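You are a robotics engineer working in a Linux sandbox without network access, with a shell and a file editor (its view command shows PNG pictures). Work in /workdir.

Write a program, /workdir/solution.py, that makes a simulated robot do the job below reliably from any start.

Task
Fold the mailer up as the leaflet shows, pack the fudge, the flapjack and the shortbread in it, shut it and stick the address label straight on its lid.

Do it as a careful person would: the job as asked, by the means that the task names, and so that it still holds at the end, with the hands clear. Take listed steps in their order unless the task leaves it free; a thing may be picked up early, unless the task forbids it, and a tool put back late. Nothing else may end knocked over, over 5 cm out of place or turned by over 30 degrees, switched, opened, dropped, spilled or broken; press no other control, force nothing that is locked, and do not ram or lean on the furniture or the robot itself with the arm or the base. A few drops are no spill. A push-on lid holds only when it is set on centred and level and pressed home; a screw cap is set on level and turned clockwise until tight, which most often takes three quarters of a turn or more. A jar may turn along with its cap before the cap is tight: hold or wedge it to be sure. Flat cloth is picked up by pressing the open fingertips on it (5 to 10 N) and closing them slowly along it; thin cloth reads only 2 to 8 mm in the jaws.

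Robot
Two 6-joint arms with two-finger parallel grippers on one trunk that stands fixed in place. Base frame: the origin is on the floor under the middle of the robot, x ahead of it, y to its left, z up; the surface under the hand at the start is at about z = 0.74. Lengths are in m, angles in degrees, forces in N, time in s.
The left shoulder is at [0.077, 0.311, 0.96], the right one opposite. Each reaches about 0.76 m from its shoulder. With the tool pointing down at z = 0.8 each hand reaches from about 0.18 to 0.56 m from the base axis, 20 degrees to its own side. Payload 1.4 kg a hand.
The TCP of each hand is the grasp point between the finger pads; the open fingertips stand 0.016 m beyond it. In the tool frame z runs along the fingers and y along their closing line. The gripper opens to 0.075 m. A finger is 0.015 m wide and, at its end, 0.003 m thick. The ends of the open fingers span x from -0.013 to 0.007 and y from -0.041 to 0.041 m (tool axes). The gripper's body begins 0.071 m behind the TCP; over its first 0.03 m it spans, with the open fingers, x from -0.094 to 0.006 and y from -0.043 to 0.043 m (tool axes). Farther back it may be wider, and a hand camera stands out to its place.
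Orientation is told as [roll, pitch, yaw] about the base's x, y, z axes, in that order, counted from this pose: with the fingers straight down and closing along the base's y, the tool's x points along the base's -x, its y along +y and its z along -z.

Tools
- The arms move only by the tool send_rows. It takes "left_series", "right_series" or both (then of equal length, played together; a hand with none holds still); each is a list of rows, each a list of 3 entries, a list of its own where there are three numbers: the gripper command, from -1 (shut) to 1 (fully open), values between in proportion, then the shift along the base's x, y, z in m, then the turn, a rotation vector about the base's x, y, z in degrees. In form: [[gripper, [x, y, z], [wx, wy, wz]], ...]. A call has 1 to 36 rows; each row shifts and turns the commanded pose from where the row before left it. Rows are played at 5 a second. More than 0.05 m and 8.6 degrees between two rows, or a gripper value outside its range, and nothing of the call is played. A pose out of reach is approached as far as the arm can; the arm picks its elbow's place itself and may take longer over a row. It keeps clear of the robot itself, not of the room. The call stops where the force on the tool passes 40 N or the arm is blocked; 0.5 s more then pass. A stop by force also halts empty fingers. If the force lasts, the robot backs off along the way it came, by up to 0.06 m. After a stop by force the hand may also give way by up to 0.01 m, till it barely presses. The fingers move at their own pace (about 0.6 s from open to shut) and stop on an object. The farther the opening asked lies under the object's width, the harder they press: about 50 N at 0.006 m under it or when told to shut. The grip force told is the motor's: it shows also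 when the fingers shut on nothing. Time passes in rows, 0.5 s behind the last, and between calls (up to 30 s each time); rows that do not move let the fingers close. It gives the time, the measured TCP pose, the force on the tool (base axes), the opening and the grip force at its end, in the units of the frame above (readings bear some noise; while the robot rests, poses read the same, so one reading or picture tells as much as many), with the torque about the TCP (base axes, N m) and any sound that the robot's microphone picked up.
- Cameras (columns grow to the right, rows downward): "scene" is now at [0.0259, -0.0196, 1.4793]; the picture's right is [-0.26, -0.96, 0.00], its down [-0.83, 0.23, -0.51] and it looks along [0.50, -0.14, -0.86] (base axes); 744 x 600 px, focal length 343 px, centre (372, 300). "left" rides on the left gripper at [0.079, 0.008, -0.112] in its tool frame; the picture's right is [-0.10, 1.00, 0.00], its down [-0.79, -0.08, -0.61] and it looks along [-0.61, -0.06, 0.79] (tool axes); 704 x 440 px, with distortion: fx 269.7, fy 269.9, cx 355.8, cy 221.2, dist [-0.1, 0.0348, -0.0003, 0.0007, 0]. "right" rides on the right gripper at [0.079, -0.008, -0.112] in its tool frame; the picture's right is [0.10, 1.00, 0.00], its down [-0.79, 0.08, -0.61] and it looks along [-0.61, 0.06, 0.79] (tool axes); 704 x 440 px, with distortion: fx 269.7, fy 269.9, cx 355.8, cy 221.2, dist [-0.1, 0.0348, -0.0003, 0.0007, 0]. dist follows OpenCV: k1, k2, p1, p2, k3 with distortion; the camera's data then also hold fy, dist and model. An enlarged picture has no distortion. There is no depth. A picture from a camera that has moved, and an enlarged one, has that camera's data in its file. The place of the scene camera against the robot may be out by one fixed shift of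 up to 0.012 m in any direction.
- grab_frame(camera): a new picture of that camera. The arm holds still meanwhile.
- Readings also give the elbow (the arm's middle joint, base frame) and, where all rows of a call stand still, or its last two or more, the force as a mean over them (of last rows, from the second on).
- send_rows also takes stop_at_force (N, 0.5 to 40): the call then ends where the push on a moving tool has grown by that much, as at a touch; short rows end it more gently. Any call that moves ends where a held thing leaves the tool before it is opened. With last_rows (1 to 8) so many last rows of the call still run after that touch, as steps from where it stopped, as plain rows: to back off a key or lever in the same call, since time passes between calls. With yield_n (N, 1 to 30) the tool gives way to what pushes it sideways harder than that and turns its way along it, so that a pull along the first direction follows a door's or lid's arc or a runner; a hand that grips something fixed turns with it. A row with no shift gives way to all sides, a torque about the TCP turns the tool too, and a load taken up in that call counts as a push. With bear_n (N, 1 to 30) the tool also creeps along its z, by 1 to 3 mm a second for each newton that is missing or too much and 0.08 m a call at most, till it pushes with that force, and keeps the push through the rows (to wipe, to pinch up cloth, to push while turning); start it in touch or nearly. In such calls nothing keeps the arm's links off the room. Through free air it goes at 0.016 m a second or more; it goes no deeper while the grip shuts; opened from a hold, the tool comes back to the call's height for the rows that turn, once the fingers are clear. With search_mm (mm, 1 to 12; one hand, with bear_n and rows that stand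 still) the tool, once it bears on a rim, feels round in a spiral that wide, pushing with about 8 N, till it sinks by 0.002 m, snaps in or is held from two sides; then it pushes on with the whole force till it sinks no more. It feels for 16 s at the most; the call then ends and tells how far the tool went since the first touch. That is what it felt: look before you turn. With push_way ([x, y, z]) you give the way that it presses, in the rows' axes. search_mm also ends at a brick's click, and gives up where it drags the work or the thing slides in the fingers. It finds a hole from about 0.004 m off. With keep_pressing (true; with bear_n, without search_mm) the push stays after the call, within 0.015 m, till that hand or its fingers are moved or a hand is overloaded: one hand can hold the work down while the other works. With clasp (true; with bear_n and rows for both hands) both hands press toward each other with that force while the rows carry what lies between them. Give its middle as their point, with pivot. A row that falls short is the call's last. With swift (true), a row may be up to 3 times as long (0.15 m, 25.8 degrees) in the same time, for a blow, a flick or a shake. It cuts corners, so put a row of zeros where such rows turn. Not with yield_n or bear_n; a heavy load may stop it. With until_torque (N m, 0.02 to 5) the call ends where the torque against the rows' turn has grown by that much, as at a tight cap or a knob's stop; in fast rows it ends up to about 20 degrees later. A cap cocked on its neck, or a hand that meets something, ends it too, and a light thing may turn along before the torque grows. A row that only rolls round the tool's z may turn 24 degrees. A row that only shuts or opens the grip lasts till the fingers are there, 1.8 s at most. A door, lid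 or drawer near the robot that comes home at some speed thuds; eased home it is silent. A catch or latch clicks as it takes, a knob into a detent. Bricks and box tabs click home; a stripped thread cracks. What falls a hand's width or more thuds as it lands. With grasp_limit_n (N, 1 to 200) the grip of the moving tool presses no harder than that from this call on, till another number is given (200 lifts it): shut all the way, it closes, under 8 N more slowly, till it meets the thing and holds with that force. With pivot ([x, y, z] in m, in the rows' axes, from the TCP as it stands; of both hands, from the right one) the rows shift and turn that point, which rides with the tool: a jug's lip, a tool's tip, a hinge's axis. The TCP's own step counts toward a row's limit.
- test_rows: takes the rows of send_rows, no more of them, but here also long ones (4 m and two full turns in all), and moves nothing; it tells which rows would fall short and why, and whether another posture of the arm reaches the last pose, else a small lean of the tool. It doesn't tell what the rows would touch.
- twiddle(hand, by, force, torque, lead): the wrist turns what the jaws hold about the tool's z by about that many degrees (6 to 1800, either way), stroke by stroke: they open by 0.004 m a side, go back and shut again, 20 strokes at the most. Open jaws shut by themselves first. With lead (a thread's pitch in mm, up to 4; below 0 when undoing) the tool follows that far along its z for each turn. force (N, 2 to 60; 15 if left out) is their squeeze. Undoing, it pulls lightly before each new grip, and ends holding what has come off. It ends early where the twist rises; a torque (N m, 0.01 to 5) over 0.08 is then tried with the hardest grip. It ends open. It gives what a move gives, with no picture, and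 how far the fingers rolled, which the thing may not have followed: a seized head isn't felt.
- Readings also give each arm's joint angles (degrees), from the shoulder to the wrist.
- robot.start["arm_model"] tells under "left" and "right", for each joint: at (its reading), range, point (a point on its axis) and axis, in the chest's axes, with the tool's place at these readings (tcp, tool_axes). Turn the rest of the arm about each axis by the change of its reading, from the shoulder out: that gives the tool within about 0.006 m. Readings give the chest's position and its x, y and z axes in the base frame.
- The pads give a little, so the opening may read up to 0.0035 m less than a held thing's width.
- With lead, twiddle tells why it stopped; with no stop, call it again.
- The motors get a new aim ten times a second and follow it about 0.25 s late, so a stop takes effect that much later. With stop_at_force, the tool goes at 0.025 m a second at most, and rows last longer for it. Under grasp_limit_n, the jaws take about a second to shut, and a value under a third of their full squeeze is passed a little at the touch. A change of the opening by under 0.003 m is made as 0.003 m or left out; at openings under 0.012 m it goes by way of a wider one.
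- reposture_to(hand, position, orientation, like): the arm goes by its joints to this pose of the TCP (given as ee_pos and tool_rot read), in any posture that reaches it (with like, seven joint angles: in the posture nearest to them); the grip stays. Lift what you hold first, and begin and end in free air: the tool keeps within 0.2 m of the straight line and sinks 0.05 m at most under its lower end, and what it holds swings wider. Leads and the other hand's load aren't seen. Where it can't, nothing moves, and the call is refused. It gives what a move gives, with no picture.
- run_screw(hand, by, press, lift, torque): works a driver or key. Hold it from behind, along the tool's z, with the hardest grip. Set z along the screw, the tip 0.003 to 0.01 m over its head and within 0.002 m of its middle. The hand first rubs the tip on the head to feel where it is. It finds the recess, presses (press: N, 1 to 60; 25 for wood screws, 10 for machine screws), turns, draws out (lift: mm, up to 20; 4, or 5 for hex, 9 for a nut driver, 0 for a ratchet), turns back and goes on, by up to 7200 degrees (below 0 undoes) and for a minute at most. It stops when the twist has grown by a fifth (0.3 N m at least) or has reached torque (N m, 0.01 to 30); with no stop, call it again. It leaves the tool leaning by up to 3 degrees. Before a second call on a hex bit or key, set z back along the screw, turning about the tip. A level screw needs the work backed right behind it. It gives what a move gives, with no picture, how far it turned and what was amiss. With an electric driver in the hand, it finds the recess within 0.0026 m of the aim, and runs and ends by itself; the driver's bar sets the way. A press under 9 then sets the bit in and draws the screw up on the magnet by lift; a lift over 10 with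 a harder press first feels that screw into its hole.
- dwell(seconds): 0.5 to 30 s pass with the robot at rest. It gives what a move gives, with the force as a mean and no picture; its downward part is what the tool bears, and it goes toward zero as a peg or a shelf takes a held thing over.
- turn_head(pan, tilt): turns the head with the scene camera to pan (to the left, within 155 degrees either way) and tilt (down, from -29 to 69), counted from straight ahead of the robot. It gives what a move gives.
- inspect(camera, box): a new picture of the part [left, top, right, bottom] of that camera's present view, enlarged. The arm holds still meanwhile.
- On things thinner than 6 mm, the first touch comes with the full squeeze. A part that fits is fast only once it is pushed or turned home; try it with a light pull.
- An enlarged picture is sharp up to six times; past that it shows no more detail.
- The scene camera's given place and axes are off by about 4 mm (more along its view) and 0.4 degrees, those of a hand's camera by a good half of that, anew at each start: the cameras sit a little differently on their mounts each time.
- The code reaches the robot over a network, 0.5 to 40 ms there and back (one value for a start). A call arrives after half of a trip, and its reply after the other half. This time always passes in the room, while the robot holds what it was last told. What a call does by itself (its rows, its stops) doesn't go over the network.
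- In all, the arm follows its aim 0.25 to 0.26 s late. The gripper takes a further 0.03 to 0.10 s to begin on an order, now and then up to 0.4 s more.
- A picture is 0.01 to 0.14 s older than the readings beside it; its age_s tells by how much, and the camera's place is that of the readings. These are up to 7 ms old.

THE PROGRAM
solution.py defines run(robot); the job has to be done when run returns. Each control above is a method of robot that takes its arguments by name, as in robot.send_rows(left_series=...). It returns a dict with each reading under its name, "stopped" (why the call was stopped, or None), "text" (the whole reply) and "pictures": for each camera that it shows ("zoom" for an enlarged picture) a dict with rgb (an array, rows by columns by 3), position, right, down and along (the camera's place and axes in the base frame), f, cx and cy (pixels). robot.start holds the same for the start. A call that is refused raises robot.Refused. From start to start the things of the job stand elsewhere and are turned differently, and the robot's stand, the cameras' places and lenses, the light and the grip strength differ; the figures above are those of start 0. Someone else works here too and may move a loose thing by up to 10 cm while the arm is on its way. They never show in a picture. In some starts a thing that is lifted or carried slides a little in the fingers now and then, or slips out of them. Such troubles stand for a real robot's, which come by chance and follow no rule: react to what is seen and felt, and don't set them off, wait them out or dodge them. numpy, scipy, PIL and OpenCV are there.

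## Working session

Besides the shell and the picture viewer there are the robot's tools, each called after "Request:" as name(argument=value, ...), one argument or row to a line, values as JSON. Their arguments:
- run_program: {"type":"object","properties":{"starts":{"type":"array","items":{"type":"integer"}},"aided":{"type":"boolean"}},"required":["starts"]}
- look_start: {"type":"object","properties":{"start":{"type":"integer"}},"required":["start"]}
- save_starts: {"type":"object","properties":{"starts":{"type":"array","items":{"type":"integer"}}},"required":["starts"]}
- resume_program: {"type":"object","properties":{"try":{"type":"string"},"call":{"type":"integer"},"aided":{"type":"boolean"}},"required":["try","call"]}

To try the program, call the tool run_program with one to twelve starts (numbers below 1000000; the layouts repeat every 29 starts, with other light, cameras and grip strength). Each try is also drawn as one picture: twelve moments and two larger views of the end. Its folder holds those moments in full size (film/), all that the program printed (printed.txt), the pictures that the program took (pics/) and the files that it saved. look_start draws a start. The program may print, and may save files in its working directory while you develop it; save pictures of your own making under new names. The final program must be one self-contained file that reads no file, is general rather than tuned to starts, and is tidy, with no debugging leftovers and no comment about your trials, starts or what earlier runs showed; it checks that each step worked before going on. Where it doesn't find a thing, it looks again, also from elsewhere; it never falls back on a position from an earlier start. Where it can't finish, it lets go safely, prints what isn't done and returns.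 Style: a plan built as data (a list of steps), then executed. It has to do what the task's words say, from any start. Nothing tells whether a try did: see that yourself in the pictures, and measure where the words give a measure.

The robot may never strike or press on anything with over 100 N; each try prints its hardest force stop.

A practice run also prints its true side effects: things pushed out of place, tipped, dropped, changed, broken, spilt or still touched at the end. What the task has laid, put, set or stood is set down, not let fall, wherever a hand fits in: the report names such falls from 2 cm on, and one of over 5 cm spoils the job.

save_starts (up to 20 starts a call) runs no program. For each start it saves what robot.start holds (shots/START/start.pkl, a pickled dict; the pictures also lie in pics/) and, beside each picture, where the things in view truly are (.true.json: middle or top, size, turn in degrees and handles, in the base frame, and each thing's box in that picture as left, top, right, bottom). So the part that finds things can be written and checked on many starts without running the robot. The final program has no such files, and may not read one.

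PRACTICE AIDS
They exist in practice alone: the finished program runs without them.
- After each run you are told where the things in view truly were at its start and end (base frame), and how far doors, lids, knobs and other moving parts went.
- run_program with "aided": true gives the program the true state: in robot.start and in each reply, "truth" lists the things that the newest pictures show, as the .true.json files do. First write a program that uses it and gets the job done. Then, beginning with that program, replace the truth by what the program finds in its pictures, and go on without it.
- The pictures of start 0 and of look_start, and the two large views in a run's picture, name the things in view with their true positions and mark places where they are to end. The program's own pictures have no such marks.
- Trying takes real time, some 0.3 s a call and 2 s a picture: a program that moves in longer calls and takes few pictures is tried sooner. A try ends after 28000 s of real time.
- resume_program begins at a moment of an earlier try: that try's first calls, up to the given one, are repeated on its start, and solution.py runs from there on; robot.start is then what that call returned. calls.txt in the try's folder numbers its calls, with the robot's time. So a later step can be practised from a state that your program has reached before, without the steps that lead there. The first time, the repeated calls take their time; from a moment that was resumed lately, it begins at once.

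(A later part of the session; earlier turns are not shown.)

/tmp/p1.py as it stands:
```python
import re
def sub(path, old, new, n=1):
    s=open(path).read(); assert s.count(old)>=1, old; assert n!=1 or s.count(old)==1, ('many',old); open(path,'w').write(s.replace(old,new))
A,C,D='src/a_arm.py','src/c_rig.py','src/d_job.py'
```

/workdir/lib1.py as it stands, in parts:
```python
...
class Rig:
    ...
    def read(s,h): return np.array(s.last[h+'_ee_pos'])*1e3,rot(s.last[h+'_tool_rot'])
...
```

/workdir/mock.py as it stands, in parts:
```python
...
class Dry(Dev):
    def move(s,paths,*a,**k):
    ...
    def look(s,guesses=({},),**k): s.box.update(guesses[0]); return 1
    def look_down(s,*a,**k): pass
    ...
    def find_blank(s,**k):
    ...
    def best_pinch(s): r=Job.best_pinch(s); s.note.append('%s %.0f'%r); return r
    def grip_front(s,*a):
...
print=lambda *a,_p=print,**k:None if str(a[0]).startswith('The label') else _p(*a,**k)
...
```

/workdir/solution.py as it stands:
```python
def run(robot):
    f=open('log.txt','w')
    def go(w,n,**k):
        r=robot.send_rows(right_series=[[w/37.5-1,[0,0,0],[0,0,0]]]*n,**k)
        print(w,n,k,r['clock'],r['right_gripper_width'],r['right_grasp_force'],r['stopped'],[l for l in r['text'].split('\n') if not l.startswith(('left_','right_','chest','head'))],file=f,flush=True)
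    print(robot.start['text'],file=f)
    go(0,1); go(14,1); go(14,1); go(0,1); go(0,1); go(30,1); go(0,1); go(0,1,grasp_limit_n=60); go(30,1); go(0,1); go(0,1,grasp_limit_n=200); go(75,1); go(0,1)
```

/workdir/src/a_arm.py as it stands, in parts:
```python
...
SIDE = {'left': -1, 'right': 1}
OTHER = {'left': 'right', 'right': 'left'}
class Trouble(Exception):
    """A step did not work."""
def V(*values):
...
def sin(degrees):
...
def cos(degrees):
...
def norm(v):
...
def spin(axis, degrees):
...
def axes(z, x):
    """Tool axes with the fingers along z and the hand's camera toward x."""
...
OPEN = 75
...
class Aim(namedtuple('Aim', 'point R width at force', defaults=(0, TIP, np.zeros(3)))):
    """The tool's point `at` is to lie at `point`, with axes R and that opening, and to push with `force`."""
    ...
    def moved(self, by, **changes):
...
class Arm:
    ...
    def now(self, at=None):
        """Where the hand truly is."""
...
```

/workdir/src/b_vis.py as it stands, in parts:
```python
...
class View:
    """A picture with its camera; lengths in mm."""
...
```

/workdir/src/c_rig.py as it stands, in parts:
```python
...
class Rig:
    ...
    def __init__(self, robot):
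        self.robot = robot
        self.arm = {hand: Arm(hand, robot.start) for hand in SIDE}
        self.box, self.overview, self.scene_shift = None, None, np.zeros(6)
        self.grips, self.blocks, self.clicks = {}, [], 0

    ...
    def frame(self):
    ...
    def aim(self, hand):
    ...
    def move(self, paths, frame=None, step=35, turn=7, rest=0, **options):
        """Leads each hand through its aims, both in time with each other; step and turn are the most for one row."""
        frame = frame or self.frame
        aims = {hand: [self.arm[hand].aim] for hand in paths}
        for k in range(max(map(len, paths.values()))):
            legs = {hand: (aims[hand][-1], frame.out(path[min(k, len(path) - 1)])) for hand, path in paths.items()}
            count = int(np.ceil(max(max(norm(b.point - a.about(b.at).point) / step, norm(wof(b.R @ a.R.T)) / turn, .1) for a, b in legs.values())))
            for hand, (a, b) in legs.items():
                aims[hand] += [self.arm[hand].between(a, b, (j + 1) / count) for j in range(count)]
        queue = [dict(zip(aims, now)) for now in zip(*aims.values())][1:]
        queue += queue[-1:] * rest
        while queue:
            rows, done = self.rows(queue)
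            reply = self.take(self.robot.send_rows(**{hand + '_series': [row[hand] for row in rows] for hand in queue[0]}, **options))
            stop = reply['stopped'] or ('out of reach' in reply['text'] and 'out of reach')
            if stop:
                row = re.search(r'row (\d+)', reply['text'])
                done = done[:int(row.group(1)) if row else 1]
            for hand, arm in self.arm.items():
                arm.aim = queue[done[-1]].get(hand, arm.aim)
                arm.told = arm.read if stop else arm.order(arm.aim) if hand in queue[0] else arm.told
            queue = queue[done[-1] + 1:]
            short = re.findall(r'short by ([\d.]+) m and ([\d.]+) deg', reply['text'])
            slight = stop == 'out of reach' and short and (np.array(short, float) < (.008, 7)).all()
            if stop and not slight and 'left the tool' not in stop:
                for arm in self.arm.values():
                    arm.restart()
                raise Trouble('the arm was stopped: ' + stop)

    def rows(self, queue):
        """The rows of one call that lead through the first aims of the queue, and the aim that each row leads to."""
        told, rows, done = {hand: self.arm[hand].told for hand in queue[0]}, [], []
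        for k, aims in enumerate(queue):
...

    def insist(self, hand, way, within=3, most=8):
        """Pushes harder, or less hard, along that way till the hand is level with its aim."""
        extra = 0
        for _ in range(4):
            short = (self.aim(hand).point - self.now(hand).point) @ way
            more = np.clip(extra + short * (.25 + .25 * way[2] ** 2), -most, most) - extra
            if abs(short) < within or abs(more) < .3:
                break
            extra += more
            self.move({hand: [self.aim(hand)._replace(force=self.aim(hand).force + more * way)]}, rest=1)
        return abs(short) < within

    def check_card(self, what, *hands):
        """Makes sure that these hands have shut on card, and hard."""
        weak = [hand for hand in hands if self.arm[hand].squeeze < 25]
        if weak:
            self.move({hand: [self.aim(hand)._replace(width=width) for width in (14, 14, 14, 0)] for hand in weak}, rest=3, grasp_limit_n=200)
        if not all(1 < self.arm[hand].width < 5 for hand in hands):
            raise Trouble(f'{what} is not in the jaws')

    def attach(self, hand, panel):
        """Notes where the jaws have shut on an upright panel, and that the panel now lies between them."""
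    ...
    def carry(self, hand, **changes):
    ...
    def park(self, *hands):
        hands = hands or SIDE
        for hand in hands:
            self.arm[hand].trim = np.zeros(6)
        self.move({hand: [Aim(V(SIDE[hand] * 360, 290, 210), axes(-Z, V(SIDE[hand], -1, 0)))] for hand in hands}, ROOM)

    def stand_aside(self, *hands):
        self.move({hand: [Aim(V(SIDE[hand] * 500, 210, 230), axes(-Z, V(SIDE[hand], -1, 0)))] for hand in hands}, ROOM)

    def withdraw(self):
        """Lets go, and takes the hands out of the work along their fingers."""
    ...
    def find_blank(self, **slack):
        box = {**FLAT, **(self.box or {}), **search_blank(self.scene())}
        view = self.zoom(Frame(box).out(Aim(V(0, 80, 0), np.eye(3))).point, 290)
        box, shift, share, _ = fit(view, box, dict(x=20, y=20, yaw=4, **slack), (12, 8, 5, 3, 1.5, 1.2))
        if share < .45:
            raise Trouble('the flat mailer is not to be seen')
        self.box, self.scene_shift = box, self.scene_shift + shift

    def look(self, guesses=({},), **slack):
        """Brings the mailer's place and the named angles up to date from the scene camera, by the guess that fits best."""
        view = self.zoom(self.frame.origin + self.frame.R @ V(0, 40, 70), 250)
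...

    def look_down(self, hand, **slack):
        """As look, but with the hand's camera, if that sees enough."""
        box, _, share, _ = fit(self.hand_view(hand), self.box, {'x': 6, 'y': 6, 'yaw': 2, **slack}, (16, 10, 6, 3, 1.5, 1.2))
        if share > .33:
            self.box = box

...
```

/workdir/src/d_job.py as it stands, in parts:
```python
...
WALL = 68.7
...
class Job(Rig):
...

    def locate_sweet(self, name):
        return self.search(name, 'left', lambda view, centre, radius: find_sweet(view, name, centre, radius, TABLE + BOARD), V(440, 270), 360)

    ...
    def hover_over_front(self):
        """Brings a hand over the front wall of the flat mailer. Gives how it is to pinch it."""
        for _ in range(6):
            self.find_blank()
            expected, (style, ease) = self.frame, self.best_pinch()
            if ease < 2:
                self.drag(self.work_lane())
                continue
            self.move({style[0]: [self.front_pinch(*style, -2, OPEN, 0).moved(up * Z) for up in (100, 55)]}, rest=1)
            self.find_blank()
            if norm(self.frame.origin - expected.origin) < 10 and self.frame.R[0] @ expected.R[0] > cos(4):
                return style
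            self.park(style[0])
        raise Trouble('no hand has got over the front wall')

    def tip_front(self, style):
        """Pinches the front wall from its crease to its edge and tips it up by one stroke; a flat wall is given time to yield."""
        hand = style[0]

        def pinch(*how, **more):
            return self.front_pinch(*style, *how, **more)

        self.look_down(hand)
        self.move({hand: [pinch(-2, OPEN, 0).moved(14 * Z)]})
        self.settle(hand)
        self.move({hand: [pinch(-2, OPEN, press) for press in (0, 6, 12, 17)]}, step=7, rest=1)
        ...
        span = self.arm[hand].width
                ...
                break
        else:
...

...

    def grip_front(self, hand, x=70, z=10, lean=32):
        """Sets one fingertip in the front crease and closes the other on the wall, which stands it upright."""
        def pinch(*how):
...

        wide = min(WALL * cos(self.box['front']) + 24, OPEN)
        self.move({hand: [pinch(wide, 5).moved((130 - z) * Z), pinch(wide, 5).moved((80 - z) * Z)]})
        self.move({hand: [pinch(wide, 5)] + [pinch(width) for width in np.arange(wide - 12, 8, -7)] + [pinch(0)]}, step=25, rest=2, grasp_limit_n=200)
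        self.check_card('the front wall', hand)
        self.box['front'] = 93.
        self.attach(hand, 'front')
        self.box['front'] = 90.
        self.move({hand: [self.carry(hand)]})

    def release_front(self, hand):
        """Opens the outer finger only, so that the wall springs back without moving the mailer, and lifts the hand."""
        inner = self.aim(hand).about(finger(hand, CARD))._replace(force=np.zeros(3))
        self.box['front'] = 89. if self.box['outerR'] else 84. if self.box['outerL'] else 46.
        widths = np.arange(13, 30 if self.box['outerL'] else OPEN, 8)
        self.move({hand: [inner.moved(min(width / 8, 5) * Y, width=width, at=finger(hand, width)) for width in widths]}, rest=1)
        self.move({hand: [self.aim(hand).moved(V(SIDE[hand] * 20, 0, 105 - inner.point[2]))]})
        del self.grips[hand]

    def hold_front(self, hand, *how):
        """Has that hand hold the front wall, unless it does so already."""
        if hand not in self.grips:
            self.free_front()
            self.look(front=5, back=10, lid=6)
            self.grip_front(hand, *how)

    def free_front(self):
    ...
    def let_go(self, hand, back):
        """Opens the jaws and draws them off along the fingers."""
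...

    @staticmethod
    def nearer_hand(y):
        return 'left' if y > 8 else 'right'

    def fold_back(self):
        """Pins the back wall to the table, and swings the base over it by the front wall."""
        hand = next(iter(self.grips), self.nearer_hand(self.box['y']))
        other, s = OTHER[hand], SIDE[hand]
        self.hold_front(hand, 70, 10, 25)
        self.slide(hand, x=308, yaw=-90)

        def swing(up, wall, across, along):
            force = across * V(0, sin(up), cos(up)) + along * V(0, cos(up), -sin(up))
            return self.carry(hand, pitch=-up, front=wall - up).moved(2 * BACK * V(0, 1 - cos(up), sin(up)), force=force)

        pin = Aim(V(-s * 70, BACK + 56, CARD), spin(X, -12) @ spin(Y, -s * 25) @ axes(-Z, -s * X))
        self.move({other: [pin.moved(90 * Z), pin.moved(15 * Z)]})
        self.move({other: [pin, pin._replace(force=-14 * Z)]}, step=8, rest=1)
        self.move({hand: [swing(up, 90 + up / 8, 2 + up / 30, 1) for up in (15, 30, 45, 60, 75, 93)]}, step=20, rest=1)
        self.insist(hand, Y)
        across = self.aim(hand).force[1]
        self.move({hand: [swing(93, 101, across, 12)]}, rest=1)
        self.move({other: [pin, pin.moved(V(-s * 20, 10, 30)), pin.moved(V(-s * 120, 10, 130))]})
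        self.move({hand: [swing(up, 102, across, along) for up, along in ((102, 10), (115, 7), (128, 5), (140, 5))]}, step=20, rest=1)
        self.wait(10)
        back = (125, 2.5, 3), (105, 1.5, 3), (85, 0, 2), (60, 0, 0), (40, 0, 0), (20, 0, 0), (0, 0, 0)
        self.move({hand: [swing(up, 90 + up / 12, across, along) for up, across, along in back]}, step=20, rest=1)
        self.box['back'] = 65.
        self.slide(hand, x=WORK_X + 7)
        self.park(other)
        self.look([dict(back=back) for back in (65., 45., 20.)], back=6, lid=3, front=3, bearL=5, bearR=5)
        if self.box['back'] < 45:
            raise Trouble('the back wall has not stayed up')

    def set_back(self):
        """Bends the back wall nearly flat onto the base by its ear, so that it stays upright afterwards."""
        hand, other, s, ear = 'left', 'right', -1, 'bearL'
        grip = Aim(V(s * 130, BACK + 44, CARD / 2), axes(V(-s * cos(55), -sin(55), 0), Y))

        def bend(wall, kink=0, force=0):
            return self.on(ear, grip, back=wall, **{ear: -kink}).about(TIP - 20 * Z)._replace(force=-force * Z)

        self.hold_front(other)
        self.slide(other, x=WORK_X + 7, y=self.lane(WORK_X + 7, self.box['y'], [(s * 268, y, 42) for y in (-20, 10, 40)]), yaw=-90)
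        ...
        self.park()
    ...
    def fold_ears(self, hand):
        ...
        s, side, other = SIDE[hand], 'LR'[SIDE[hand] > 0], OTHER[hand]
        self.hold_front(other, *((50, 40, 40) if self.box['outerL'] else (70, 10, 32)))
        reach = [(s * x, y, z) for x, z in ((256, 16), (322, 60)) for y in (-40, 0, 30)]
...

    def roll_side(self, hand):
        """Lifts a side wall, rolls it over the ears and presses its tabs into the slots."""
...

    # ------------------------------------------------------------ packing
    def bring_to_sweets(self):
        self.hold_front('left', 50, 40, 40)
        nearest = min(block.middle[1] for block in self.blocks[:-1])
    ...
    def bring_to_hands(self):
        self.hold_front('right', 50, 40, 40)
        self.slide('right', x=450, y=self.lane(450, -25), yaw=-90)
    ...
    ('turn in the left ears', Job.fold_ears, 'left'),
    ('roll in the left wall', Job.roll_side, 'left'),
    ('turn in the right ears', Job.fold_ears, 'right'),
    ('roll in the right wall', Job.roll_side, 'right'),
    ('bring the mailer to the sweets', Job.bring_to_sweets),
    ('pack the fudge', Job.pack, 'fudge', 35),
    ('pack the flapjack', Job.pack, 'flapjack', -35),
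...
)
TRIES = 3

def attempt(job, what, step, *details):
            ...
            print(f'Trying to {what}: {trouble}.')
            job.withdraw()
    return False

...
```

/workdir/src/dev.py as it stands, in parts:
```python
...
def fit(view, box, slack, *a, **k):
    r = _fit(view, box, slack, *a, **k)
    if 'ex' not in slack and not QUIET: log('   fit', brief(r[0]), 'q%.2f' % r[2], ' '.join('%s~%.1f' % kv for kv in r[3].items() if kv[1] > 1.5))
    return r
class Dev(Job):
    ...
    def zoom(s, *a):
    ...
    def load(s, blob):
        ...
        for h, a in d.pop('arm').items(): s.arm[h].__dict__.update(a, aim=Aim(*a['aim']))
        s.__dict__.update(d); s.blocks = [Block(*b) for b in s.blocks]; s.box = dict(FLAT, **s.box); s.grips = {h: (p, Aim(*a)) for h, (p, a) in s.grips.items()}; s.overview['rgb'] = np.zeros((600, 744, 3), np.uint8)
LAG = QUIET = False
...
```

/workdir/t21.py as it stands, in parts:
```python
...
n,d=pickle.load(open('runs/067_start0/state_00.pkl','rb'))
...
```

```bash
cd /workdir && cp -r src src_v2 && cat > /tmp/e1.py <<'EOF'
exec(open('/tmp/p1.py').read())
# ---- rig
sub(C,'''                raise Trouble('the arm was stopped: ' + stop)

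''','''                raise Trouble('the arm was stopped: ' + stop)
        if any(not self.arm[hand].aim.width and not 1 < self.arm[hand].width < 6 for hand in self.grips):
            raise Trouble('the mailer is not in the jaws')

''')
sub(C,'''    def insist(self, hand, way, within=3, most=8):
        """Pushes harder, or less hard, along that way till the hand is level with its aim."""''','''    def forget_trim(self, *hands):
        for hand in hands:
            self.arm[hand].trim = np.zeros(6)

    def insist(self, hand, way, within=3, most=8, slacken=True):
        """Pushes harder, or less hard, along that way till the hand is level with its aim."""''')
sub(C,"way[2] ** 2), -most, most) - extra","way[2] ** 2), -most * slacken, most) - extra")
sub(C,'''        if not all(1 < self.arm[hand].width < 5 for hand in hands):
            raise Trouble(f'{what} is not in the jaws')
''','''        if not all(1 < self.arm[hand].width < 5 and self.arm[hand].squeeze > 25 for hand in hands):
            raise Trouble(f'{what} is not firmly in the jaws')
''')
sub(C,'''        for hand in hands:
            self.arm[hand].trim = np.zeros(6)
        self.move({hand: [Aim(V(SIDE[hand] * 360''','''        self.forget_trim(*hands)
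        self.move({hand: [Aim(V(SIDE[hand] * 360''')
sub(C,'''    def stand_aside(self, *hands):
''','''    def stand_aside(self, *hands):
        self.forget_trim(*hands)
''')
sub(C,'''        self.box, self.scene_shift = box, self.scene_shift + shift

''','''        self.box, self.scene_shift = box, self.scene_shift + shift
        return share

''')
# ---- job
sub(D,'''            self.find_blank()
            expected, (style, ease) = self.frame, self.best_pinch()''','''            share = self.find_blank()
            expected, (style, ease) = self.frame, self.best_pinch()''')
sub(D,'''            self.find_blank()
            if norm(self.frame.origin - expected.origin) < 10 and''','''            if self.look() > .8 * share and norm(self.frame.origin - expected.origin) < 8 and''')
sub(D,'''        self.look_down(hand)
        self.move({hand: [pinch(-2, OPEN, 0).moved(14 * Z)]})''','''        self.look_down(hand)
        self.forget_trim(hand)
        self.move({hand: [pinch(-2, OPEN, 0).moved(14 * Z)]})''')
sub(D,'''        wide = min(WALL * cos(self.box['front']) + 24, OPEN)
''','''        wide = min(WALL * cos(self.box['front']) + 24, OPEN)
        self.forget_trim(hand)
''')
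sub(D,'''        self.check_card('the front wall', hand)
        self.box['front'] = 93.
        self.attach(hand, 'front')
        self.box['front'] = 90.
''','''        self.box['front'] = 93.
        self.attach(hand, 'front')
        self.box['front'] = 90.
        self.check_card('the front wall', hand)
''')
sub(D,'''        self.box['front'] = 89. if self.box['outerR'] else 84. if self.box['outerL'] else 46.
        widths = np.arange(13, 30 if self.box['outerL'] else OPEN, 8)
''','''        self.box['front'] = (46., 84., 89.)[len(self.rolled)]
        del self.grips[hand]
        widths = np.arange(13, 30 if self.rolled else OPEN, 8)
''')
sub(D,'''105 - inner.point[2]))]})
        del self.grips[hand]
''','''105 - inner.point[2]))]})
''')
sub(D,'''    def hold_front(self, hand, *how):
        """Has that hand hold the front wall, unless it does so already."""
        if hand not in self.grips:
            self.free_front()
            self.look(front=5, back=10, lid=6)
            self.grip_front(hand, *how)
''','''    def hold_front(self, hand, lean=32):
        """Has that hand hold the front wall, unless it does so firmly already."""
        if hand not in self.grips or self.arm[hand].squeeze < 25:
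            self.free_front()
            self.look(front=5, back=10, lid=6)
            self.grip_front(hand, *((50, 40, 40) if self.rolled else (70, 10, lean)))
''')
sub(D,"def grip_front(self, hand, x=70, z=10, lean=32):","def grip_front(self, hand, x, z, lean):")
sub(D,"self.hold_front(hand, 70, 10, 25)","self.hold_front(hand, 25)")
sub(D,"self.hold_front(other, *((50, 40, 40) if self.box['outerL'] else (70, 10, 32)))","self.hold_front(other)",2)
sub(D,"self.hold_front('left', 50, 40, 40)","self.hold_front('left')")
sub(D,"self.hold_front('right', 50, 40, 40)","self.hold_front('right')")
sub(D,'''        self.insist(hand, Y)
        across = self.aim(hand).force[1]
        self.move({hand: [swing(93, 101, across, 12)]}, rest=1)
''','''        self.insist(hand, Y, slacken=False)
        self.move({hand: [swing(93, 101, self.aim(hand).force[1], 12)]}, rest=1)
        self.insist(hand, Y, most=4, slacken=False)
        across = self.aim(hand).force[1] - 12 * cos(93)
''')
sub(D,'''        self.hold_front(hand, 25)
''','''        if self.box['back'] > 45:
            return
        self.hold_front(hand, 25)
''')
sub(D,'''(40, 0, 0), (20, 0, 0), (0, 0, 0)
''','''(40, 0, 0), (20, 0, 0), (6, 0, 0)
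''')
s=open(D).read()
a=s.index('    def roll_side(self, hand):'); b=s.index('    # ------------------------------------------------------------ packing')
s=s[:a]+'''    @staticmethod
    def over_side(hand, x, z, lean, width=0, inward=0, down=0, finger=-1):
        """The hand across its side wall, with the inner (-1) or outer (1) fingertip that far out and up."""
        s = SIDE[hand]
        R = spin(X, 15) @ spin(Y, s * lean) @ axes(-Z, -Y)
        at = V(-2, np.sign(R[0, 1]) * s * finger * (width / 2 + 1.5 * (finger < 0)), 16)
        return Aim(V(s * x, -20, z), R, width, at, V(-s * inward, 0, -down))

    def roll_side(self, hand):
        """Lifts a side wall and rolls it over the ears, with one finger on each of its halves."""
        s, side, other = SIDE[hand], 'LR'[SIDE[hand] > 0], OTHER[hand]
        halves = [name + side for name in ('outer', 'top', 'inner')]

        def tip(*how):
            return self.over_side(hand, *how)

        def astride(z, width, inward, down, lean, x=101):
            return self.over_side(hand, x, z, lean, width, inward, down, 1)

        def braced(force):
            return [self.carry(other)._replace(force=s * force * X)]

        if hand in self.rolled:
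            return
        self.hold_front(other)
        if self.box[halves[0]]:
            self.look([dict(zip(halves, angles)) for angles in ((0., 0., 0.), (25., 25., 15.), (45., 48., 45.))], **dict.fromkeys(halves, 10))
        flat = self.box[halves[0]] < 25
        self.box.update(dict.fromkeys(halves, 45.))
        if flat:
            self.move({other: [self.carry(other, roll=-s * 10).moved((98 * sin(10) + 2) * Z)], hand: [tip(262, 110, 28)]})
            self.move({hand: [tip(259, 24, 28), tip(240, 17, 34), tip(225, 16, 42)]}, step=20)
            self.move({hand: [tip(217, 52, 48)], other: [self.carry(other)]}, step=15)
            path = [tip(185, 80, 48, 20, 1, -1), tip(140, 98, 40, 50, 2.5, -.5), tip(92, 108, 25, 70, 4, 0), tip(68, 100, 18, 70, 5, 3)]
        else:
            self.move({hand: [astride(z, OPEN, 0, 0, 55, 195) for z in (110, 32)]})
            path = [astride(32, OPEN, 1, 0, 55, 140), astride(40, OPEN, 3, 0, 50, 106), astride(52, OPEN, 4, 3, 30, 106)]
        self.move({hand: path + [tip(52, 84, 14, 66, 5, 6), tip(50, 68, 12, 62, 4, 7)], other: braced(2)}, step=12, rest=1)
        self.move({hand: [astride(54, 46, 8, 8, 8), astride(42, 40, 8, 10, 3)], other: braced(4)}, step=6, rest=1)
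        self.move({hand: [astride(28, 34, 8, 10, 2), astride(16, 32, 8, 7, 2)]}, step=6, rest=1)
        self.latch(hand)
        self.rolled.append(hand)
        self.box.update(dict.fromkeys(halves + ['fear' + side, 'bear' + side], 90.), back=89.)
        self.move({hand: [self.aim(hand)._replace(width=22, force=-3 * Z)]}, rest=2, grasp_limit_n=200)
        self.let_go(hand, 80)

    def latch(self, hand):
        """Squeezes the rolled wall, and slides down it with a light grip, which draws its tabs into the slots."""
        def astride(z, width, inward, down):
            return self.over_side(hand, 101, z, 0, width, inward, down, 1)

        shut, clicks = astride(18, 9, 0, 0)._replace(width=0), self.clicks
        for grip in (9, 13, 6, 18):
            self.insist(hand, -Z, 4, 6, False)
            self.move({hand: [astride(16, 20, 6, 3), shut], OTHER[hand]: [self.carry(OTHER[hand])]}, step=6, rest=4, grasp_limit_n=200)
            if self.arm[hand].width < 7:
                raise Trouble('the side wall is not in the jaws')
            if self.arm[hand].width < 11:
                self.move({hand: [shut]}, rest=3, grasp_limit_n=grip)
                for force in (8, 14, 20, 26):
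                    if self.clicks < clicks + 2 and self.now(hand).point[2] > 8:
                        self.move({hand: [shut._replace(force=-force * Z)]}, rest=2)
            if self.clicks > clicks:
                return
            self.move({hand: [astride(16, 26, 6, 3)]}, rest=2, grasp_limit_n=200)
        raise Trouble('the tabs have not clicked into their slots')

    def seat_side(self, hand):
        """Presses a side wall home by its ridge."""
        s = SIDE[hand]
        ridge = Aim(V(s * 93, -12, 71), axes(-Z, s * X), 40)
        self.move({hand: [ridge.moved(V(s * 10, -10, 28)), ridge.moved(12 * Z)]})
        self.move({hand: [ridge._replace(force=-force * Z) for force in (0, 7, 14, 20)]}, step=8, rest=3)
        self.move({hand: [ridge, ridge.moved(V(s * 10, -10, 40))]})
        self.park(hand)
        if self.clicks < 2 * len(self.rolled):
            raise Trouble('one tab has not clicked into its slot')

'''+s[b:]
s=s.replace('''    ('roll in the left wall', Job.roll_side, 'left'),
''','''    ('roll in the left wall', Job.roll_side, 'left'),
    ('press the left wall home', Job.seat_side, 'left'),
''').replace('''    ('roll in the right wall', Job.roll_side, 'right'),
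''','''    ('roll in the right wall', Job.roll_side, 'right'),
    ('press the right wall home', Job.seat_side, 'right'),
''')
s=s.replace("            job.withdraw()\n","            job.recover()\n").replace("TRIES = 3","TRIES = 4")
s=s.replace('''    def locate_sweet(self, name):''','''    def recover(self):
        """Lets go of everything, and finds out how the mailer lies."""
        for hand in list(self.grips):
            with suppress(Trouble):
                self.release_front(hand)
        self.withdraw()
        if self.blocks:
            self.refind()

    def locate_sweet(self, name):''')
open(D,'w').write(s)
sub(C,"self.grips, self.blocks, self.clicks = {}, [], 0","self.grips, self.blocks, self.rolled, self.clicks = {}, [], [], 0")
EOF
python3 /tmp/e1.py; cat mock.py | head -70; ls runs/072_start2/pics | head -50 | tr '\n' ' '
```

```text
"""mock.py [layouts ...]: dry run of solution.py without vision; prints limits that are near"""
import sys,pickle,json,os
sys.path.insert(0,'/workdir')
from lay import things
os.makedirs('/tmp/mock',exist_ok=True); os.chdir('/tmp/mock')
exec(compile(open('/workdir/solution.py').read(),'solution.py','exec')); exec(open('/workdir/geo.py').read())
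SRC=open('/workdir/solution.py').read().split('\n')
class Mock:
    class Refused(Exception): pass
    def __init__(s):
        s.start=pickle.load(open('/workdir/shots/0/start.pkl','rb')); s.st=dict(s.start); s.st['clock']=0; s.st['left_grasp_force']=s.st['right_grasp_force']=50; s.w={'left':75,'right':75}; s.seen={}; s.k9=0
        s.P={h:Arm(h,s.st).read for h in SIDE}
    def send_rows(s,left_series=None,right_series=None,**k):
        W={h:x for h,x in(('left',left_series),('right',right_series)) if x}; w=s.seen.setdefault(s.tag,{})
        def low(k,v,lim):
            if v<lim: w[k]=min(w.get(k,1e9),round(v))
        n=len(next(iter(W.values()))); s.st['clock']+=.5+.2*n
        for i in range(n):
            for h,rows in W.items():
                g,d,r=rows[i]; p,R=s.P[h]; p=p+np.array(d)*1e3; R=Rw(r)@R; s.P[h]=p,R; s.w[h]=wd=(g+1)*37.5
                j,m,_,_=arm_shape(h,p,R); low(h[0]+' reach',m,4); low(h[0]+' plate',plate(h,p,R,wd),2); low(h[0]+' table',table(h,p,R,wd),-25-40*s.tag.startswith('tip_f'))
                for q in range(6): low(h[0]+' j%d'%(q+1),min(j[q]-JOINT_RANGE[q,0],JOINT_RANGE[q,1]-j[q]),-.2)
                S=spheres(h,p,R,wd)-740*Z
                for nm,(mid,way,size) in s.obst.items():
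                    if nm!='feeder' and s.tag.split(':')[0] in('pick','draw_near','pack','settle'): continue
                    if nm=='feeder' and s.tag.split(':')[0] in('peel_label','settle'): continue
                    d=np.c_[abs((S-mid)@np.c_[way,cross(Z,way)])-size[:2]/2,S[:,2]-size[2]]
                    low(h[0]+' '+nm,(np.linalg.norm(np.maximum(d,0),axis=1)+np.minimum(d.max(1),0)-SP[:,4]).min(),2)
            low('gap',gap((*s.P['left'],s.w['left']),(*s.P['right'],s.w['right'])),14)
        fn=s.tag.split(':')[0]
        for h in W: s.st[h+'_gripper_width']=max(s.w[h],48 if fn in('pick','pack') or fn=='settle' and s.st[h+'_gripper_width']==.048 else 64 if fn=='tip_front' and s.w[h]<50 else 2)/1e3
        s.k9+=k.get('grasp_limit_n')==9; s.st['text']=''; s.st['heard']='click, click' if fn=='roll_side' and k.get('grasp_limit_n')==12 else None; return dict(s.st)
    def dwell(s,**k): return dict(s.st)
    turn_head=dwell
def fnd(t,z=None):
    a=t['yaw']+(90 if 'label' in t['name'] else 0); return Found(np.array(t['centre'])*1e3,V(cos(a),sin(a),0),0)
class Dry(Dev):
    def move(s,paths,*a,**k):
        f=sys._getframe(1); s.robot.r.tag='%s:%d'%(f.f_code.co_name,f.f_lineno); Job.move(s,paths,*a,**k)
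        for h,a in s.arm.items(): a.read=bent(h,a.aim.tcp(),a.aim.R,a.torques(a.aim)/GEARS)
        if f.f_code.co_name=='pick' and a is not None and s.now('left').point[2]<8: p,R=s.arm['left'].read; s.arm['left'].read=p+(8-s.now('left').point[2])*Z,R
    def look(s,guesses=({},),**k): s.box.update(guesses[0]); return 1
    def look_down(s,*a,**k): pass
    def save(s,n):
        if n in('02','04','05','07','09'): s.note.append('%s y%.0f'%(n,s.box['y']))
    def calibrate(s): pass
    def scene(s): pass
    zoom=hand_view=lambda s,*a:None
    def find_blank(s,**k):
        m=T['mailer']; s.box=s.box or dict(FLAT,x=m['centre'][0]*1e3,y=m['centre'][1]*1e3,yaw=m['yaw'])
    def drag(s,y): Job.drag(s,y); s.box['x']+=.7*np.clip(WORK_X+35-s.box['x'],-50,50); s.box['y']+=.7*np.clip(y-s.box['y'],-50,50); s.note.append('DRAG')
    def draw_near(s,w): Job.draw_near(s,w); s.note.append('HOOK'); T['shortbread']['centre'][0]-=.06
    def best_pinch(s): r=Job.best_pinch(s); s.note.append('%s %.0f'%r); return r
    def grip_front(s,*a):
        if sys._getframe(1).f_code.co_name=='draw_in': s.note.append('grip%s'%(a,))
        Job.grip_front(s,*a)
    def waypoint(s,a,b):
        v=Job.waypoint(s,a,b); P=s.outline(); r=[s.room(P,*(p+u*(q-p))) for p,q in((a,v),(v,b)) for u in np.linspace(0,1,6)]
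        if min(r)<2: s.note.append('room %.0f/%.0f/%.0f'%(r[0],min(r),r[-1]))
        return v
find_sweet=lambda v,name,*a:fnd(T[name])
find_label=lambda v,*a:fnd(T['address label'])
print=lambda *a,_p=print,**k:None if str(a[0]).startswith('The label') else _p(*a,**k)
for n in map(int,sys.argv[1:]):
    T=things(n); m=Mock(); g=Dry(Spy(m)); g.note=[]; l=fnd(T['address label']); f=fnd(T['flapjack'])
    m.obst={'feeder':(l.middle+38*l.way,l.way,FEEDER),'board':(f.middle,f.way,V(120,260,8)),'sweets':(f.middle,f.way,V(90,222,24))}
    steps(g,0); print(n,'%.0fs'%m.st['clock'],'; '.join(g.note))
    o=['%s %s'%(k,' '.join('%s=%d'%kv for kv in w.items())) for k,w in m.seen.items() if w]
    if o: print('    ',' | '.join(o))
000_left.json 000_left.png 000_right.json 000_right.png 000_scene.json 000_scene.png 003_scene.json 003_scene.png 004_zoom.json 004_zoom.png 006_left.json 006_left.png 007_right.json 007_right.png 010_left.json 010_left.png 011_right.json 011_right.png 013_left.json 013_left.png 014_right.json 014_right.png 017_left.json 017_left.png 018_right.json 018_right.png 020_left.json 020_left.png 021_right.json 021_right.png 024_scene.json 024_scene.png 025_zoom.json 025_zoom.png 026_scene.json 026_scene.png 027_zoom.json 027_zoom.png 028_scene.json 028_scene.png 029_zoom.json 029_zoom.png 030_scene.json 030_scene.png 031_zoom.json 031_zoom.png 033_scene.json 033_scene.png 034_zoom.json 034_zoom.png 
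```

```bash
cd /workdir && cat > /tmp/e2.py <<'EOF'
exec(open('/tmp/p1.py').read())
sub(C,'''    def look_down(self, hand, **slack):''','''    def refind(self):
        """Looks for the mailer all round the place where it was."""
        view, box = self.zoom(self.frame.origin + self.frame.R @ V(0, 40, 70), 330), self.box
        places = [dict(x=box['x'] + ahead, y=box['y'] + aside, yaw=box['yaw'] + turn)
                  for ahead in range(-105, 106, 35) for aside in range(-105, 106, 35) for turn in (-14, 0, 14)]
        fits = sorted((fit(view, dict(box, **place), dict(x=25, y=25, yaw=8), (16, 10, 6, 3)) for place in places), key=lambda each: -each[2])
        self.box = fits[0][0]
        self.look([box] + [each[0] for each in fits[:4]], **({} if self.rolled else dict(front=8, back=8)))

    def look_down(self, hand, **slack):''')
sub('src/dev.py',"        s.__dict__.update(d); s.blocks","        s.rolled = [h for h in SIDE if d['box']['outer' + 'LR'[SIDE[h] > 0]] > 80]\n        s.__dict__.update(d); s.blocks")
sub('mk',"int(sys.argv[2])+1 if st and","int(sys.argv[3]) if len(sys.argv)>3 else int(sys.argv[2])+1 if st and")
sub('mock.py',"fn=='roll_side' and k.get('grasp_limit_n')==12","fn=='latch' and k.get('grasp_limit_n')==9")
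sub('mock.py',"64 if fn=='tip_front' and s.w[h]<50 else 2)","64 if fn=='tip_front' and s.w[h]<50 else 9 if fn=='latch' and h==next(iter(W)) else 2)")
sub('mock.py',"yaw=m['yaw'])\n","yaw=m['yaw']); return 1\n")
sub('mock.py',"('02','04','05','07','09')","('02','04','05','08','11')")
EOF
python3 /tmp/e2.py; ./mk; python3 mock.py 0 1 2 11; cat runs/072_start2/pics/031_zoom.json | head -c 600; cat t21.py | head -30
```

```text
Trying to roll in the right wall: the mailer is not in the jaws.
{"position": [0.0274, -0.0001, 1.4782], "right": [-0.0015, -1.0, 0.0], "down": [-0.8656, 0.0013, -0.5007], "along": [0.5007, -0.0007, -0.8656], "f": 1829.9, "cx": -810.5, "cy": 418.0, "age_s": 0.03}exec(open('st.py').read())
import pickle
n,d=pickle.load(open('runs/067_start0/state_00.pkl','rb'))
S=pickle.load(open('shots/0/start.pkl','rb'))
class R: start=S
g=Job(R)
for h,a in d['arm'].items(): g.arm[h].__dict__.update(a,aim=Aim(*a['aim']))
g.box=dict(FLAT,x=368,y=-72,yaw=-90,front=90)
print(g.arm['left'].offsets)
for lean in (15,25,35):
  for back in (0,30,100):
    a=g.front_pinch('left',40,lean,3,30,0).moved(7*Z); a=g.frame.out(a.moved(-back*a.R[:,2]))
    print(lean,back,arm_shape('left',*g.arm['left'].order(a))[:2],g.arm['left'].ease(a))Traceback (most recent call last):
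  File "solution.py", line 1528, in attempt
  File "solution.py", line 1633, in spied
  File "solution.py", line 1166, in roll_side
  File "solution.py", line 1180, in latch
  File "/workdir/mock.py", line 39, in move
    f=sys._getframe(1); s.robot.r.tag='%s:%d'%(f.f_code.co_name,f.f_lineno); Job.move(s,paths,*a,**k)
                                                                             ~~~~~~~~^^^^^^^^^^^^^^^^
  File "solution.py", line 628, in move
Trouble: the mailer is not in the jaws

During handling of the above exception, another exception occurred:

Traceback (most recent call last):
  File "/workdir/mock.py", line 67, in <module>
    steps(g,0); print(n,'%.0fs'%m.st['clock'],'; '.join(g.note))
    ~~~~~^^^^^
  File "solution.py", line 1635, in steps
  File "solution.py", line 1532, in attempt
  File "solution.py", line 855, in recover
  File "solution.py", line 764, in refind
  File "solution.py", line 764, in <genexpr>
  File "solution.py", line 1580, in fit
  File "solution.py", line 406, in fit
AttributeError: 'NoneType' object has no attribute 'move'
```

```bash
cd /workdir && cat > /tmp/e3.py <<'EOF'
exec(open('/tmp/p1.py').read())
sub('mock.py',"h==next(iter(W))","h not in g.grips")
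sub('src/dev.py',"    if 'ex' not in slack and not QUIET:","    if 'ex' not in slack and slack.get('yaw') != 8 and not QUIET:")
EOF
python3 /tmp/e3.py; ./mk; python3 mock.py 0 1 2 11; cat st.py
cat > t22.py <<'EOF'
exec(open('st.py').read())
import pickle,glob,json,time,sys
from PIL import Image
def pic(f):
    d=json.load(open(f)); d['rgb']=np.array(Image.open(f[:-4]+'png').convert('RGB')); return d
S=pickle.load(open('shots/0/start.pkl','rb'))
class R: start=S
rng=np.random.default_rng(0)
for run,nn in [('072_start4','03'),('072_start4','04'),('072_start1','05'),('072_start1','07'),('071_start8','17'),('072_start2','00')]:
    n,d=pickle.load(open(f'runs/{run}/state_{nn}.pkl','rb'))
    zs=sorted(glob.glob(f'runs/{run}/pics/*_zoom.json')); 
    z=zs[-1] if run.startswith('071') else [f for f in zs if int(f.split('/')[-1][:3])<=n+2][-1] if nn!='00' else zs[0]
    g=Job(R); g.scene_shift=d['scene_shift']; v=View(pic(z)); v.move(g.scene_shift); g.zoom=lambda *a:v
    g.rolled=['left']*int(d['box']['outerL']>80)
    g.box=dict(d['box']); q=g.look(); ref=dict(g.box); print(run,nn,z[-13:],'q%.2f'%q,'%.0f %.0f %.0f'%(ref['x'],ref['y'],ref['yaw']))
    for _ in range(2):
        e=rng.uniform(-1,1,3)*(80,80,20); g.box=dict(ref,x=ref['x']+e[0],y=ref['y']+e[1],yaw=ref['yaw']+e[2]); q0=copy.deepcopy(g.box); qq=g.look(); g.box=q0; t=time.time(); g.refind()
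        print('   off',e.round(),'look q%.2f'%qq,'->',np.round([g.box[k]-ref[k] for k in('x','y','yaw')],1),'%.1fs'%(time.time()-t))
EOF
python3 t22.py
```

```text
import os; os.chdir('/workdir')
for f in('src/a_arm.py','src/b_vis.py','src/c_rig.py','src/d_job.py','geo.py','chk.py'): exec(open(f).read())
np.set_printoptions(precision=1,suppress=True,linewidth=200)
072_start4 03 037_zoom.json q0.11 367 -35 -82
   off [ 22. -37. -18.] look q0.10 -> [ -64.6 -110.2   -7.3] 14.1s
   off [-77.  50.  17.] look q0.21 -> [-166.8  169.9   -6.6] 11.0s
072_start4 04 092_zoom.json q0.33 375 -44 -90
   off [17. 37.  2.] look q0.20 -> [-1.4 -0.  -0.1] 13.0s
   off [ 70.  51. -20.] look q0.07 -> [-1.5  0.  -0.1] 13.2s
072_start1 05 128_zoom.json q0.34 384 -18 -90
   off [ 57. -75.   9.] look q0.13 -> [ 0.1 -0.4 -0.1] 11.9s
   off [-52.  58.   2.] look q0.11 -> [ 0.1 -0.4 -0.1] 11.0s
072_start1 07 156_zoom.json q0.57 390 -12 -91
   off [-32. -12. -19.] look q0.14 -> [-0. -0.  0.] 10.4s
   off [-60.  27.   6.] look q0.17 -> [-0. -0.  0.] 9.9s
071_start8 17 405_zoom.json q0.72 447 -19 -91
   off [ 18. -19.  20.] look q0.72 -> [-0.  0.  0.] 7.7s
   off [77. 30.  6.] look q0.29 -> [-0.  0.  0.] 8.4s
072_start2 00 004_zoom.json q0.70 452 -154 -89
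   off [ 30. -18. -15.] look q0.18 -> [-0.1 -0.   0. ] 13.3s
   off [35.  4. -8.] look q0.70 -> [-0.  0.  0.] 16.2sTraceback (most recent call last):
  File "/workdir/mock.py", line 67, in <module>
    steps(g,0); print(n,'%.0fs'%m.st['clock'],'; '.join(g.note))
    ~~~~~^^^^^
  File "solution.py", line 1635, in steps
  File "solution.py", line 1528, in attempt
  File "solution.py", line 1633, in spied
  File "solution.py", line 1166, in roll_side
  File "solution.py", line 1180, in latch
  File "/workdir/mock.py", line 39, in move
    f=sys._getframe(1); s.robot.r.tag='%s:%d'%(f.f_code.co_name,f.f_lineno); Job.move(s,paths,*a,**k)
                                                                             ~~~~~~~~^^^^^^^^^^^^^^^^
  File "solution.py", line 612, in move
  File "solution.py", line 1555, in call
  File "/workdir/mock.py", line 31, in send_rows
    for h in W: s.st[h+'_gripper_width']=max(s.w[h],48 if fn in('pick','pack') or fn=='settle' and s.st[h+'_gripper_width']==.048 else 64 if fn=='tip_front' and s.w[h]<50 else 9 if fn=='latch' and h not in g.grips else 2)/1e3
                                                                                                                                                                                                              ^^^^^^^
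AttributeError: 'float' object has no attribute 'grips'
```

```bash
cd /workdir && sed -i "s/h not in g.grips/h not in globals()['g'].grips/" mock.py && python3 mock.py 0 1 2 11 && cat > e.py <<'EOF'
TRIES=2
LAST=7
EOF
./mk 072_start4 05
```

```text
0 475s ('left', 70, 15) 9; grip('right', 70, 10, 25); 02 y-72; 04 y-72; 05 y-72; 08 y0; 11 y-32
1 469s ('right', 40, 15) 8; grip('right', 70, 10, 25); room 33/-6/-6; 02 y4; room -6/-6/11; room 11/-6/-6; room -6/-6/7; 04 y-24; 05 y-24; 08 y28; 11 y12
2 479s ('left', 40, 45) 9; grip('right', 70, 10, 25); 02 y-112; 04 y-112; 05 y-116; 08 y0; 11 y-60
     pick:1243 l reach=3 | pick:1252 l reach=2 | pick:1264 l reach=2 | pack:1276 l reach=2
11 477s ('right', 70, 45) -11; DRAG; ('right', 70, 15) 6; grip('right', 70, 10, 25); 02 y-80; 04 y-80; 05 y-80; 08 y0; 11 y-28
     set_back:1069 l sweets=1
resume 072_start4 118
```

Request:
resume_program(
  try="072_start4",
  call=118,
  aided=true,
)

```text
start 4: the program ran to its end; ended at 253 s after 19 calls; force stops 0; side effects: bakes box front is still touched; picture: runs/074_start4/film.png
truly, at the start (base frame, m): mailer middle [0.44, -0.002, 0.741], turned -61.0 degrees; fudge middle [0.502, 0.286, 0.756], turned -84.0 degrees; mailer inside top [0.443, 0.0, 0.743], turned -61.0 degrees; flapjack middle [0.588, 0.3, 0.756], turned -81.0 degrees; shortbread middle [0.674, 0.313, 0.756], turned -78.0 degrees; address label middle [0.478, -0.372, 0.815], turned -72.0 degrees; mailer left inner wall middle [0.338, 0.18, 0.741], turned to 0.0 degrees (shut 90.0, open 0.0); mailer left wall top middle [0.356, 0.148, 0.741], turned to 0.0 degrees (shut 90.0, open 0.0); mailer left back ear middle [0.463, 0.151, 0.741], turned to 0.0 degrees (shut 90.0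, open 0.0); mailer left outer wall middle [0.375, 0.114, 0.741], turned to 0.0 degrees (shut 90.0, open 0.0); mailer left lid wing middle [0.551, 0.19, 0.741], turned to 0.0 degrees (shut 90.0, open 0.0); label feeder middle [0.514, -0.36, 0.777], turned -72.0 degrees; home bakes board middle [0.588, 0.3, 0.744], turned -81.0 degrees; mailer left front ear middle [0.297, 0.059, 0.741], turned to -0.0 degrees (shut 90.0, open 0.0); orange t-shirt middle [0.42, 0.511, 0.751], its own corners (two of the hem, then the upper outer ends) [[0.54, 0.535, 0.753], [0.538, 0.47, 0.749], [0.452, 0.441, 0.749], [0.453, 0.584, 0.751]], the middle of its top edge [0.545, 0.514, 0.748], 27% lying open; mailer back wall middle [0.524, 0.045, 0.741], turned to -0.0 degrees (shut 90.0, open 0.0)
truly, at the end (base frame, m): mailer middle [0.388, -0.042, 0.742], turned -92.0 degrees; fudge middle [0.502, 0.286, 0.756], turned -84.0 degrees; mailer inside top [0.392, -0.042, 0.744], turned -92.0 degrees; flapjack middle [0.588, 0.3, 0.756], turned -81.0 degrees; shortbread middle [0.674, 0.313, 0.756], turned -78.0 degrees; address label middle [0.478, -0.372, 0.815], turned -72.0 degrees; mailer right front ear middle [0.323, -0.162, 0.776], turned to 0.3 degrees (shut 90.0, open 0.0); mailer front wall middle [0.326, -0.04, 0.776], turned to 88.7 degrees (shut 90.0, open 0.0); mailer right outer wall middle [0.385, -0.175, 0.743], turned to 0.4 degrees (shut 90.0, open 0.0); mailer right wall top middle [0.384, -0.212, 0.744], turned to 1.1 degrees (shut 90.0, open 0.0); mailer right back ear middle [0.458, -0.164, 0.776], turned to -22.3 degrees (shut 90.0, open 0.0); mailer right inner wall middle [0.383, -0.25, 0.745], turned to 0.3 degrees (shut 90.0, open 0.0); mailer back wall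 middle [0.451, -0.043, 0.777], turned to 88.0 degrees (shut 90.0, open 0.0); mailer right lid wing middle [0.453, -0.156, 0.872], turned to 0.3 degrees (shut 90.0, open 0.0); mailer left front ear middle [0.356, 0.055, 0.775], turned to 89.5 degrees (shut 90.0, open 0.0); mailer left inner wall middle [0.391, 0.05, 0.777], turned to 91.4 degrees (shut 90.0, open 0.0)
truly, parts that move: mailer left inner wall turns from 90 (shut) to 0 (open) degrees: 0 at the start, 0 to 111.1 on the way, 91.4 at the end; mailer left wall top turns from 90 (shut) to 0 (open) degrees: 0 at the start, 0 to 88.4 on the way, 88 at the end; mailer left back ear turns from 90 (shut) to 0 (open) degrees: 0 at the start, -49.1 to 138.2 on the way, 89.5 at the end; mailer left outer wall turns from 90 (shut) to 0 (open) degrees: 0 at the start, -1.7 to 90.3 on the way, 89.6 at the end; mailer left lid wing turns from 90 (shut) to 0 (open) degrees: 0 at the start, 0 to 1.2 on the way, 1 at the end; mailer left front ear turns from 90 (shut) to 0 (open) degrees: -0 at the start, -0 to 145.5 on the way, 89.5 at the end; mailer back wall turns from 90 (shut) to 0 (open) degrees: -0 at the start, -0.1 to 151.8 on the way, 88 at the end; mailer right front ear turns from 90 (shut) to 0 (open) degrees: -0 at the start, -0 to 0.3 on the way, 0.3 at the end
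```

```bash
cd /workdir; ./lk 074 'roll_side|latch|seat|insist|STOP|!!' | sed -n 4,30p
```

```text
122 229s roll_side:1163 l [3.5 -12.9 -10.1][-1.8 -1.3 -1.3] F[-2 -1 2] w61.1/0 r [-4 2.8 4.1][0.8 1.2 0.1] F[2 -1 0] w2.0/58 M(389 -37 2|-91 t1) innerL=48 topL=68 back=83
123 231s roll_side:1164 l [-3.1 -13.9 -5.9][-2.8 -0.4 -0.3] F[-9 0 7] w39.8/4 r [-2.5 0.9 2.2][0.4 0.8 0.2] F[4 0 0] w2.1/58 M(387 -38 2|-91 t1) innerL=65 topL=76 back=83
124 STOP stopped in row 7 (left hand): the held thing left the tool; the comman
124 233s roll_side:1165 l [-8.6 -16.5 -0.2][-3.3 1.4 -0.4] F[0 0 1] w30.6/0 M(386 -38 2|-91 t1) innerL=78 topL=84 back=84
125 235s latch:1180 l [-0.1 -10.8 -2.1][-2.3 -0 -0.1] F[0 0 0] w8.4/58 r [1.7 2.7 1.8][0.5 0.1 -0.3] F[2 1 0] w2.1/58 M(389 -43 1|-92) innerL=111 topL=69 back=84
126 236s latch:1184 l [0 -10.6 -2.2][-2.1 -0.1 -0.1] F[0 -1 1] w9.0/12 M(389 -43 1|-92) innerL=111 topL=69 back=84
127 237s latch:1187 l [0.1 -10.2 -2.7][-2.2 -0.3 -0.3] F[1 0 8] w9.0/13 M(389 -43 1|-92) innerL=111 topL=69 back=84
128 238s latch:1187 l [0.9 -10.6 -3.1][-2.1 -0.4 -0.4] F[0 0 14] w9.0/12 M(389 -43 1|-92) innerL=110 topL=70 back=84
129 239s latch:1187 l [1.8 -11.4 -5.4][-2.1 -0.5 -0.7] F[-2 -2 19] w9.2/13 M(389 -43 1|-92) innerL=103 topL=77 back=84
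130 240s latch:1187 l [1.6 -11.8 -12.7][-2.2 -0.7 -0.5] F[0 1 19] w9.1/11 heard: click, click M(389 -43 1|-92) innerL=99 topL=81 
131 242s roll_side:1169 l [-5.2 -11.5 -11.3][-2.3 0.4 -0.3] F[-1 -2 -1] w22.1/0 M(389 -43 1|-92) innerL=99 topL=81 bearR=-22
134 247s seat_side:1197 l [3.8 -0.3 0.9][-0.9 0.1 0.7] F[-5 -5 0] w39.0/0 M(388 -42 1|-92) topL=80 innerL=99 
135 249s seat_side:1198 l [4.6 0.1 1.2][-0.9 -0.2 0.5] F[1 0 19] w39.0/0 M(388 -42 1|-92) 
136 251s seat_side:1199 l [5.1 1.6 -3 ][-0.9 0.2 0.5] F[4 3 -1] w39.0/0 M(389 -42 1|-92) 
```

```bash
cd /workdir && cat > /tmp/e4.py <<'EOF'
exec(open('/tmp/p1.py').read())
sub(D,"for grip in (9, 13, 6, 18):","for grip in (13, 17, 10, 13):")
sub(D,"for force in (8, 14, 20, 26):","for force in (10, 18, 24, 30):")
sub('mock.py',"k.get('grasp_limit_n')==9 else","k.get('grasp_limit_n')==13 else")
EOF
python3 /tmp/e4.py; echo "TRIES=3" > e.py; ./mk; python3 mock.py 3 4; nproc
```

```text
3 476s ('left', -70, 15) 12; grip('right', 70, 10, 25); 02 y-60; 04 y-60; 05 y-60; 08 y16; 11 y32
4 485s ('left', 40, 15) 21; grip('right', 70, 10, 25); 02 y-52; 04 y-52; 05 y-52; 08 y0; 11 y4; HOOK
     pick:1243 l reach=0
2
```

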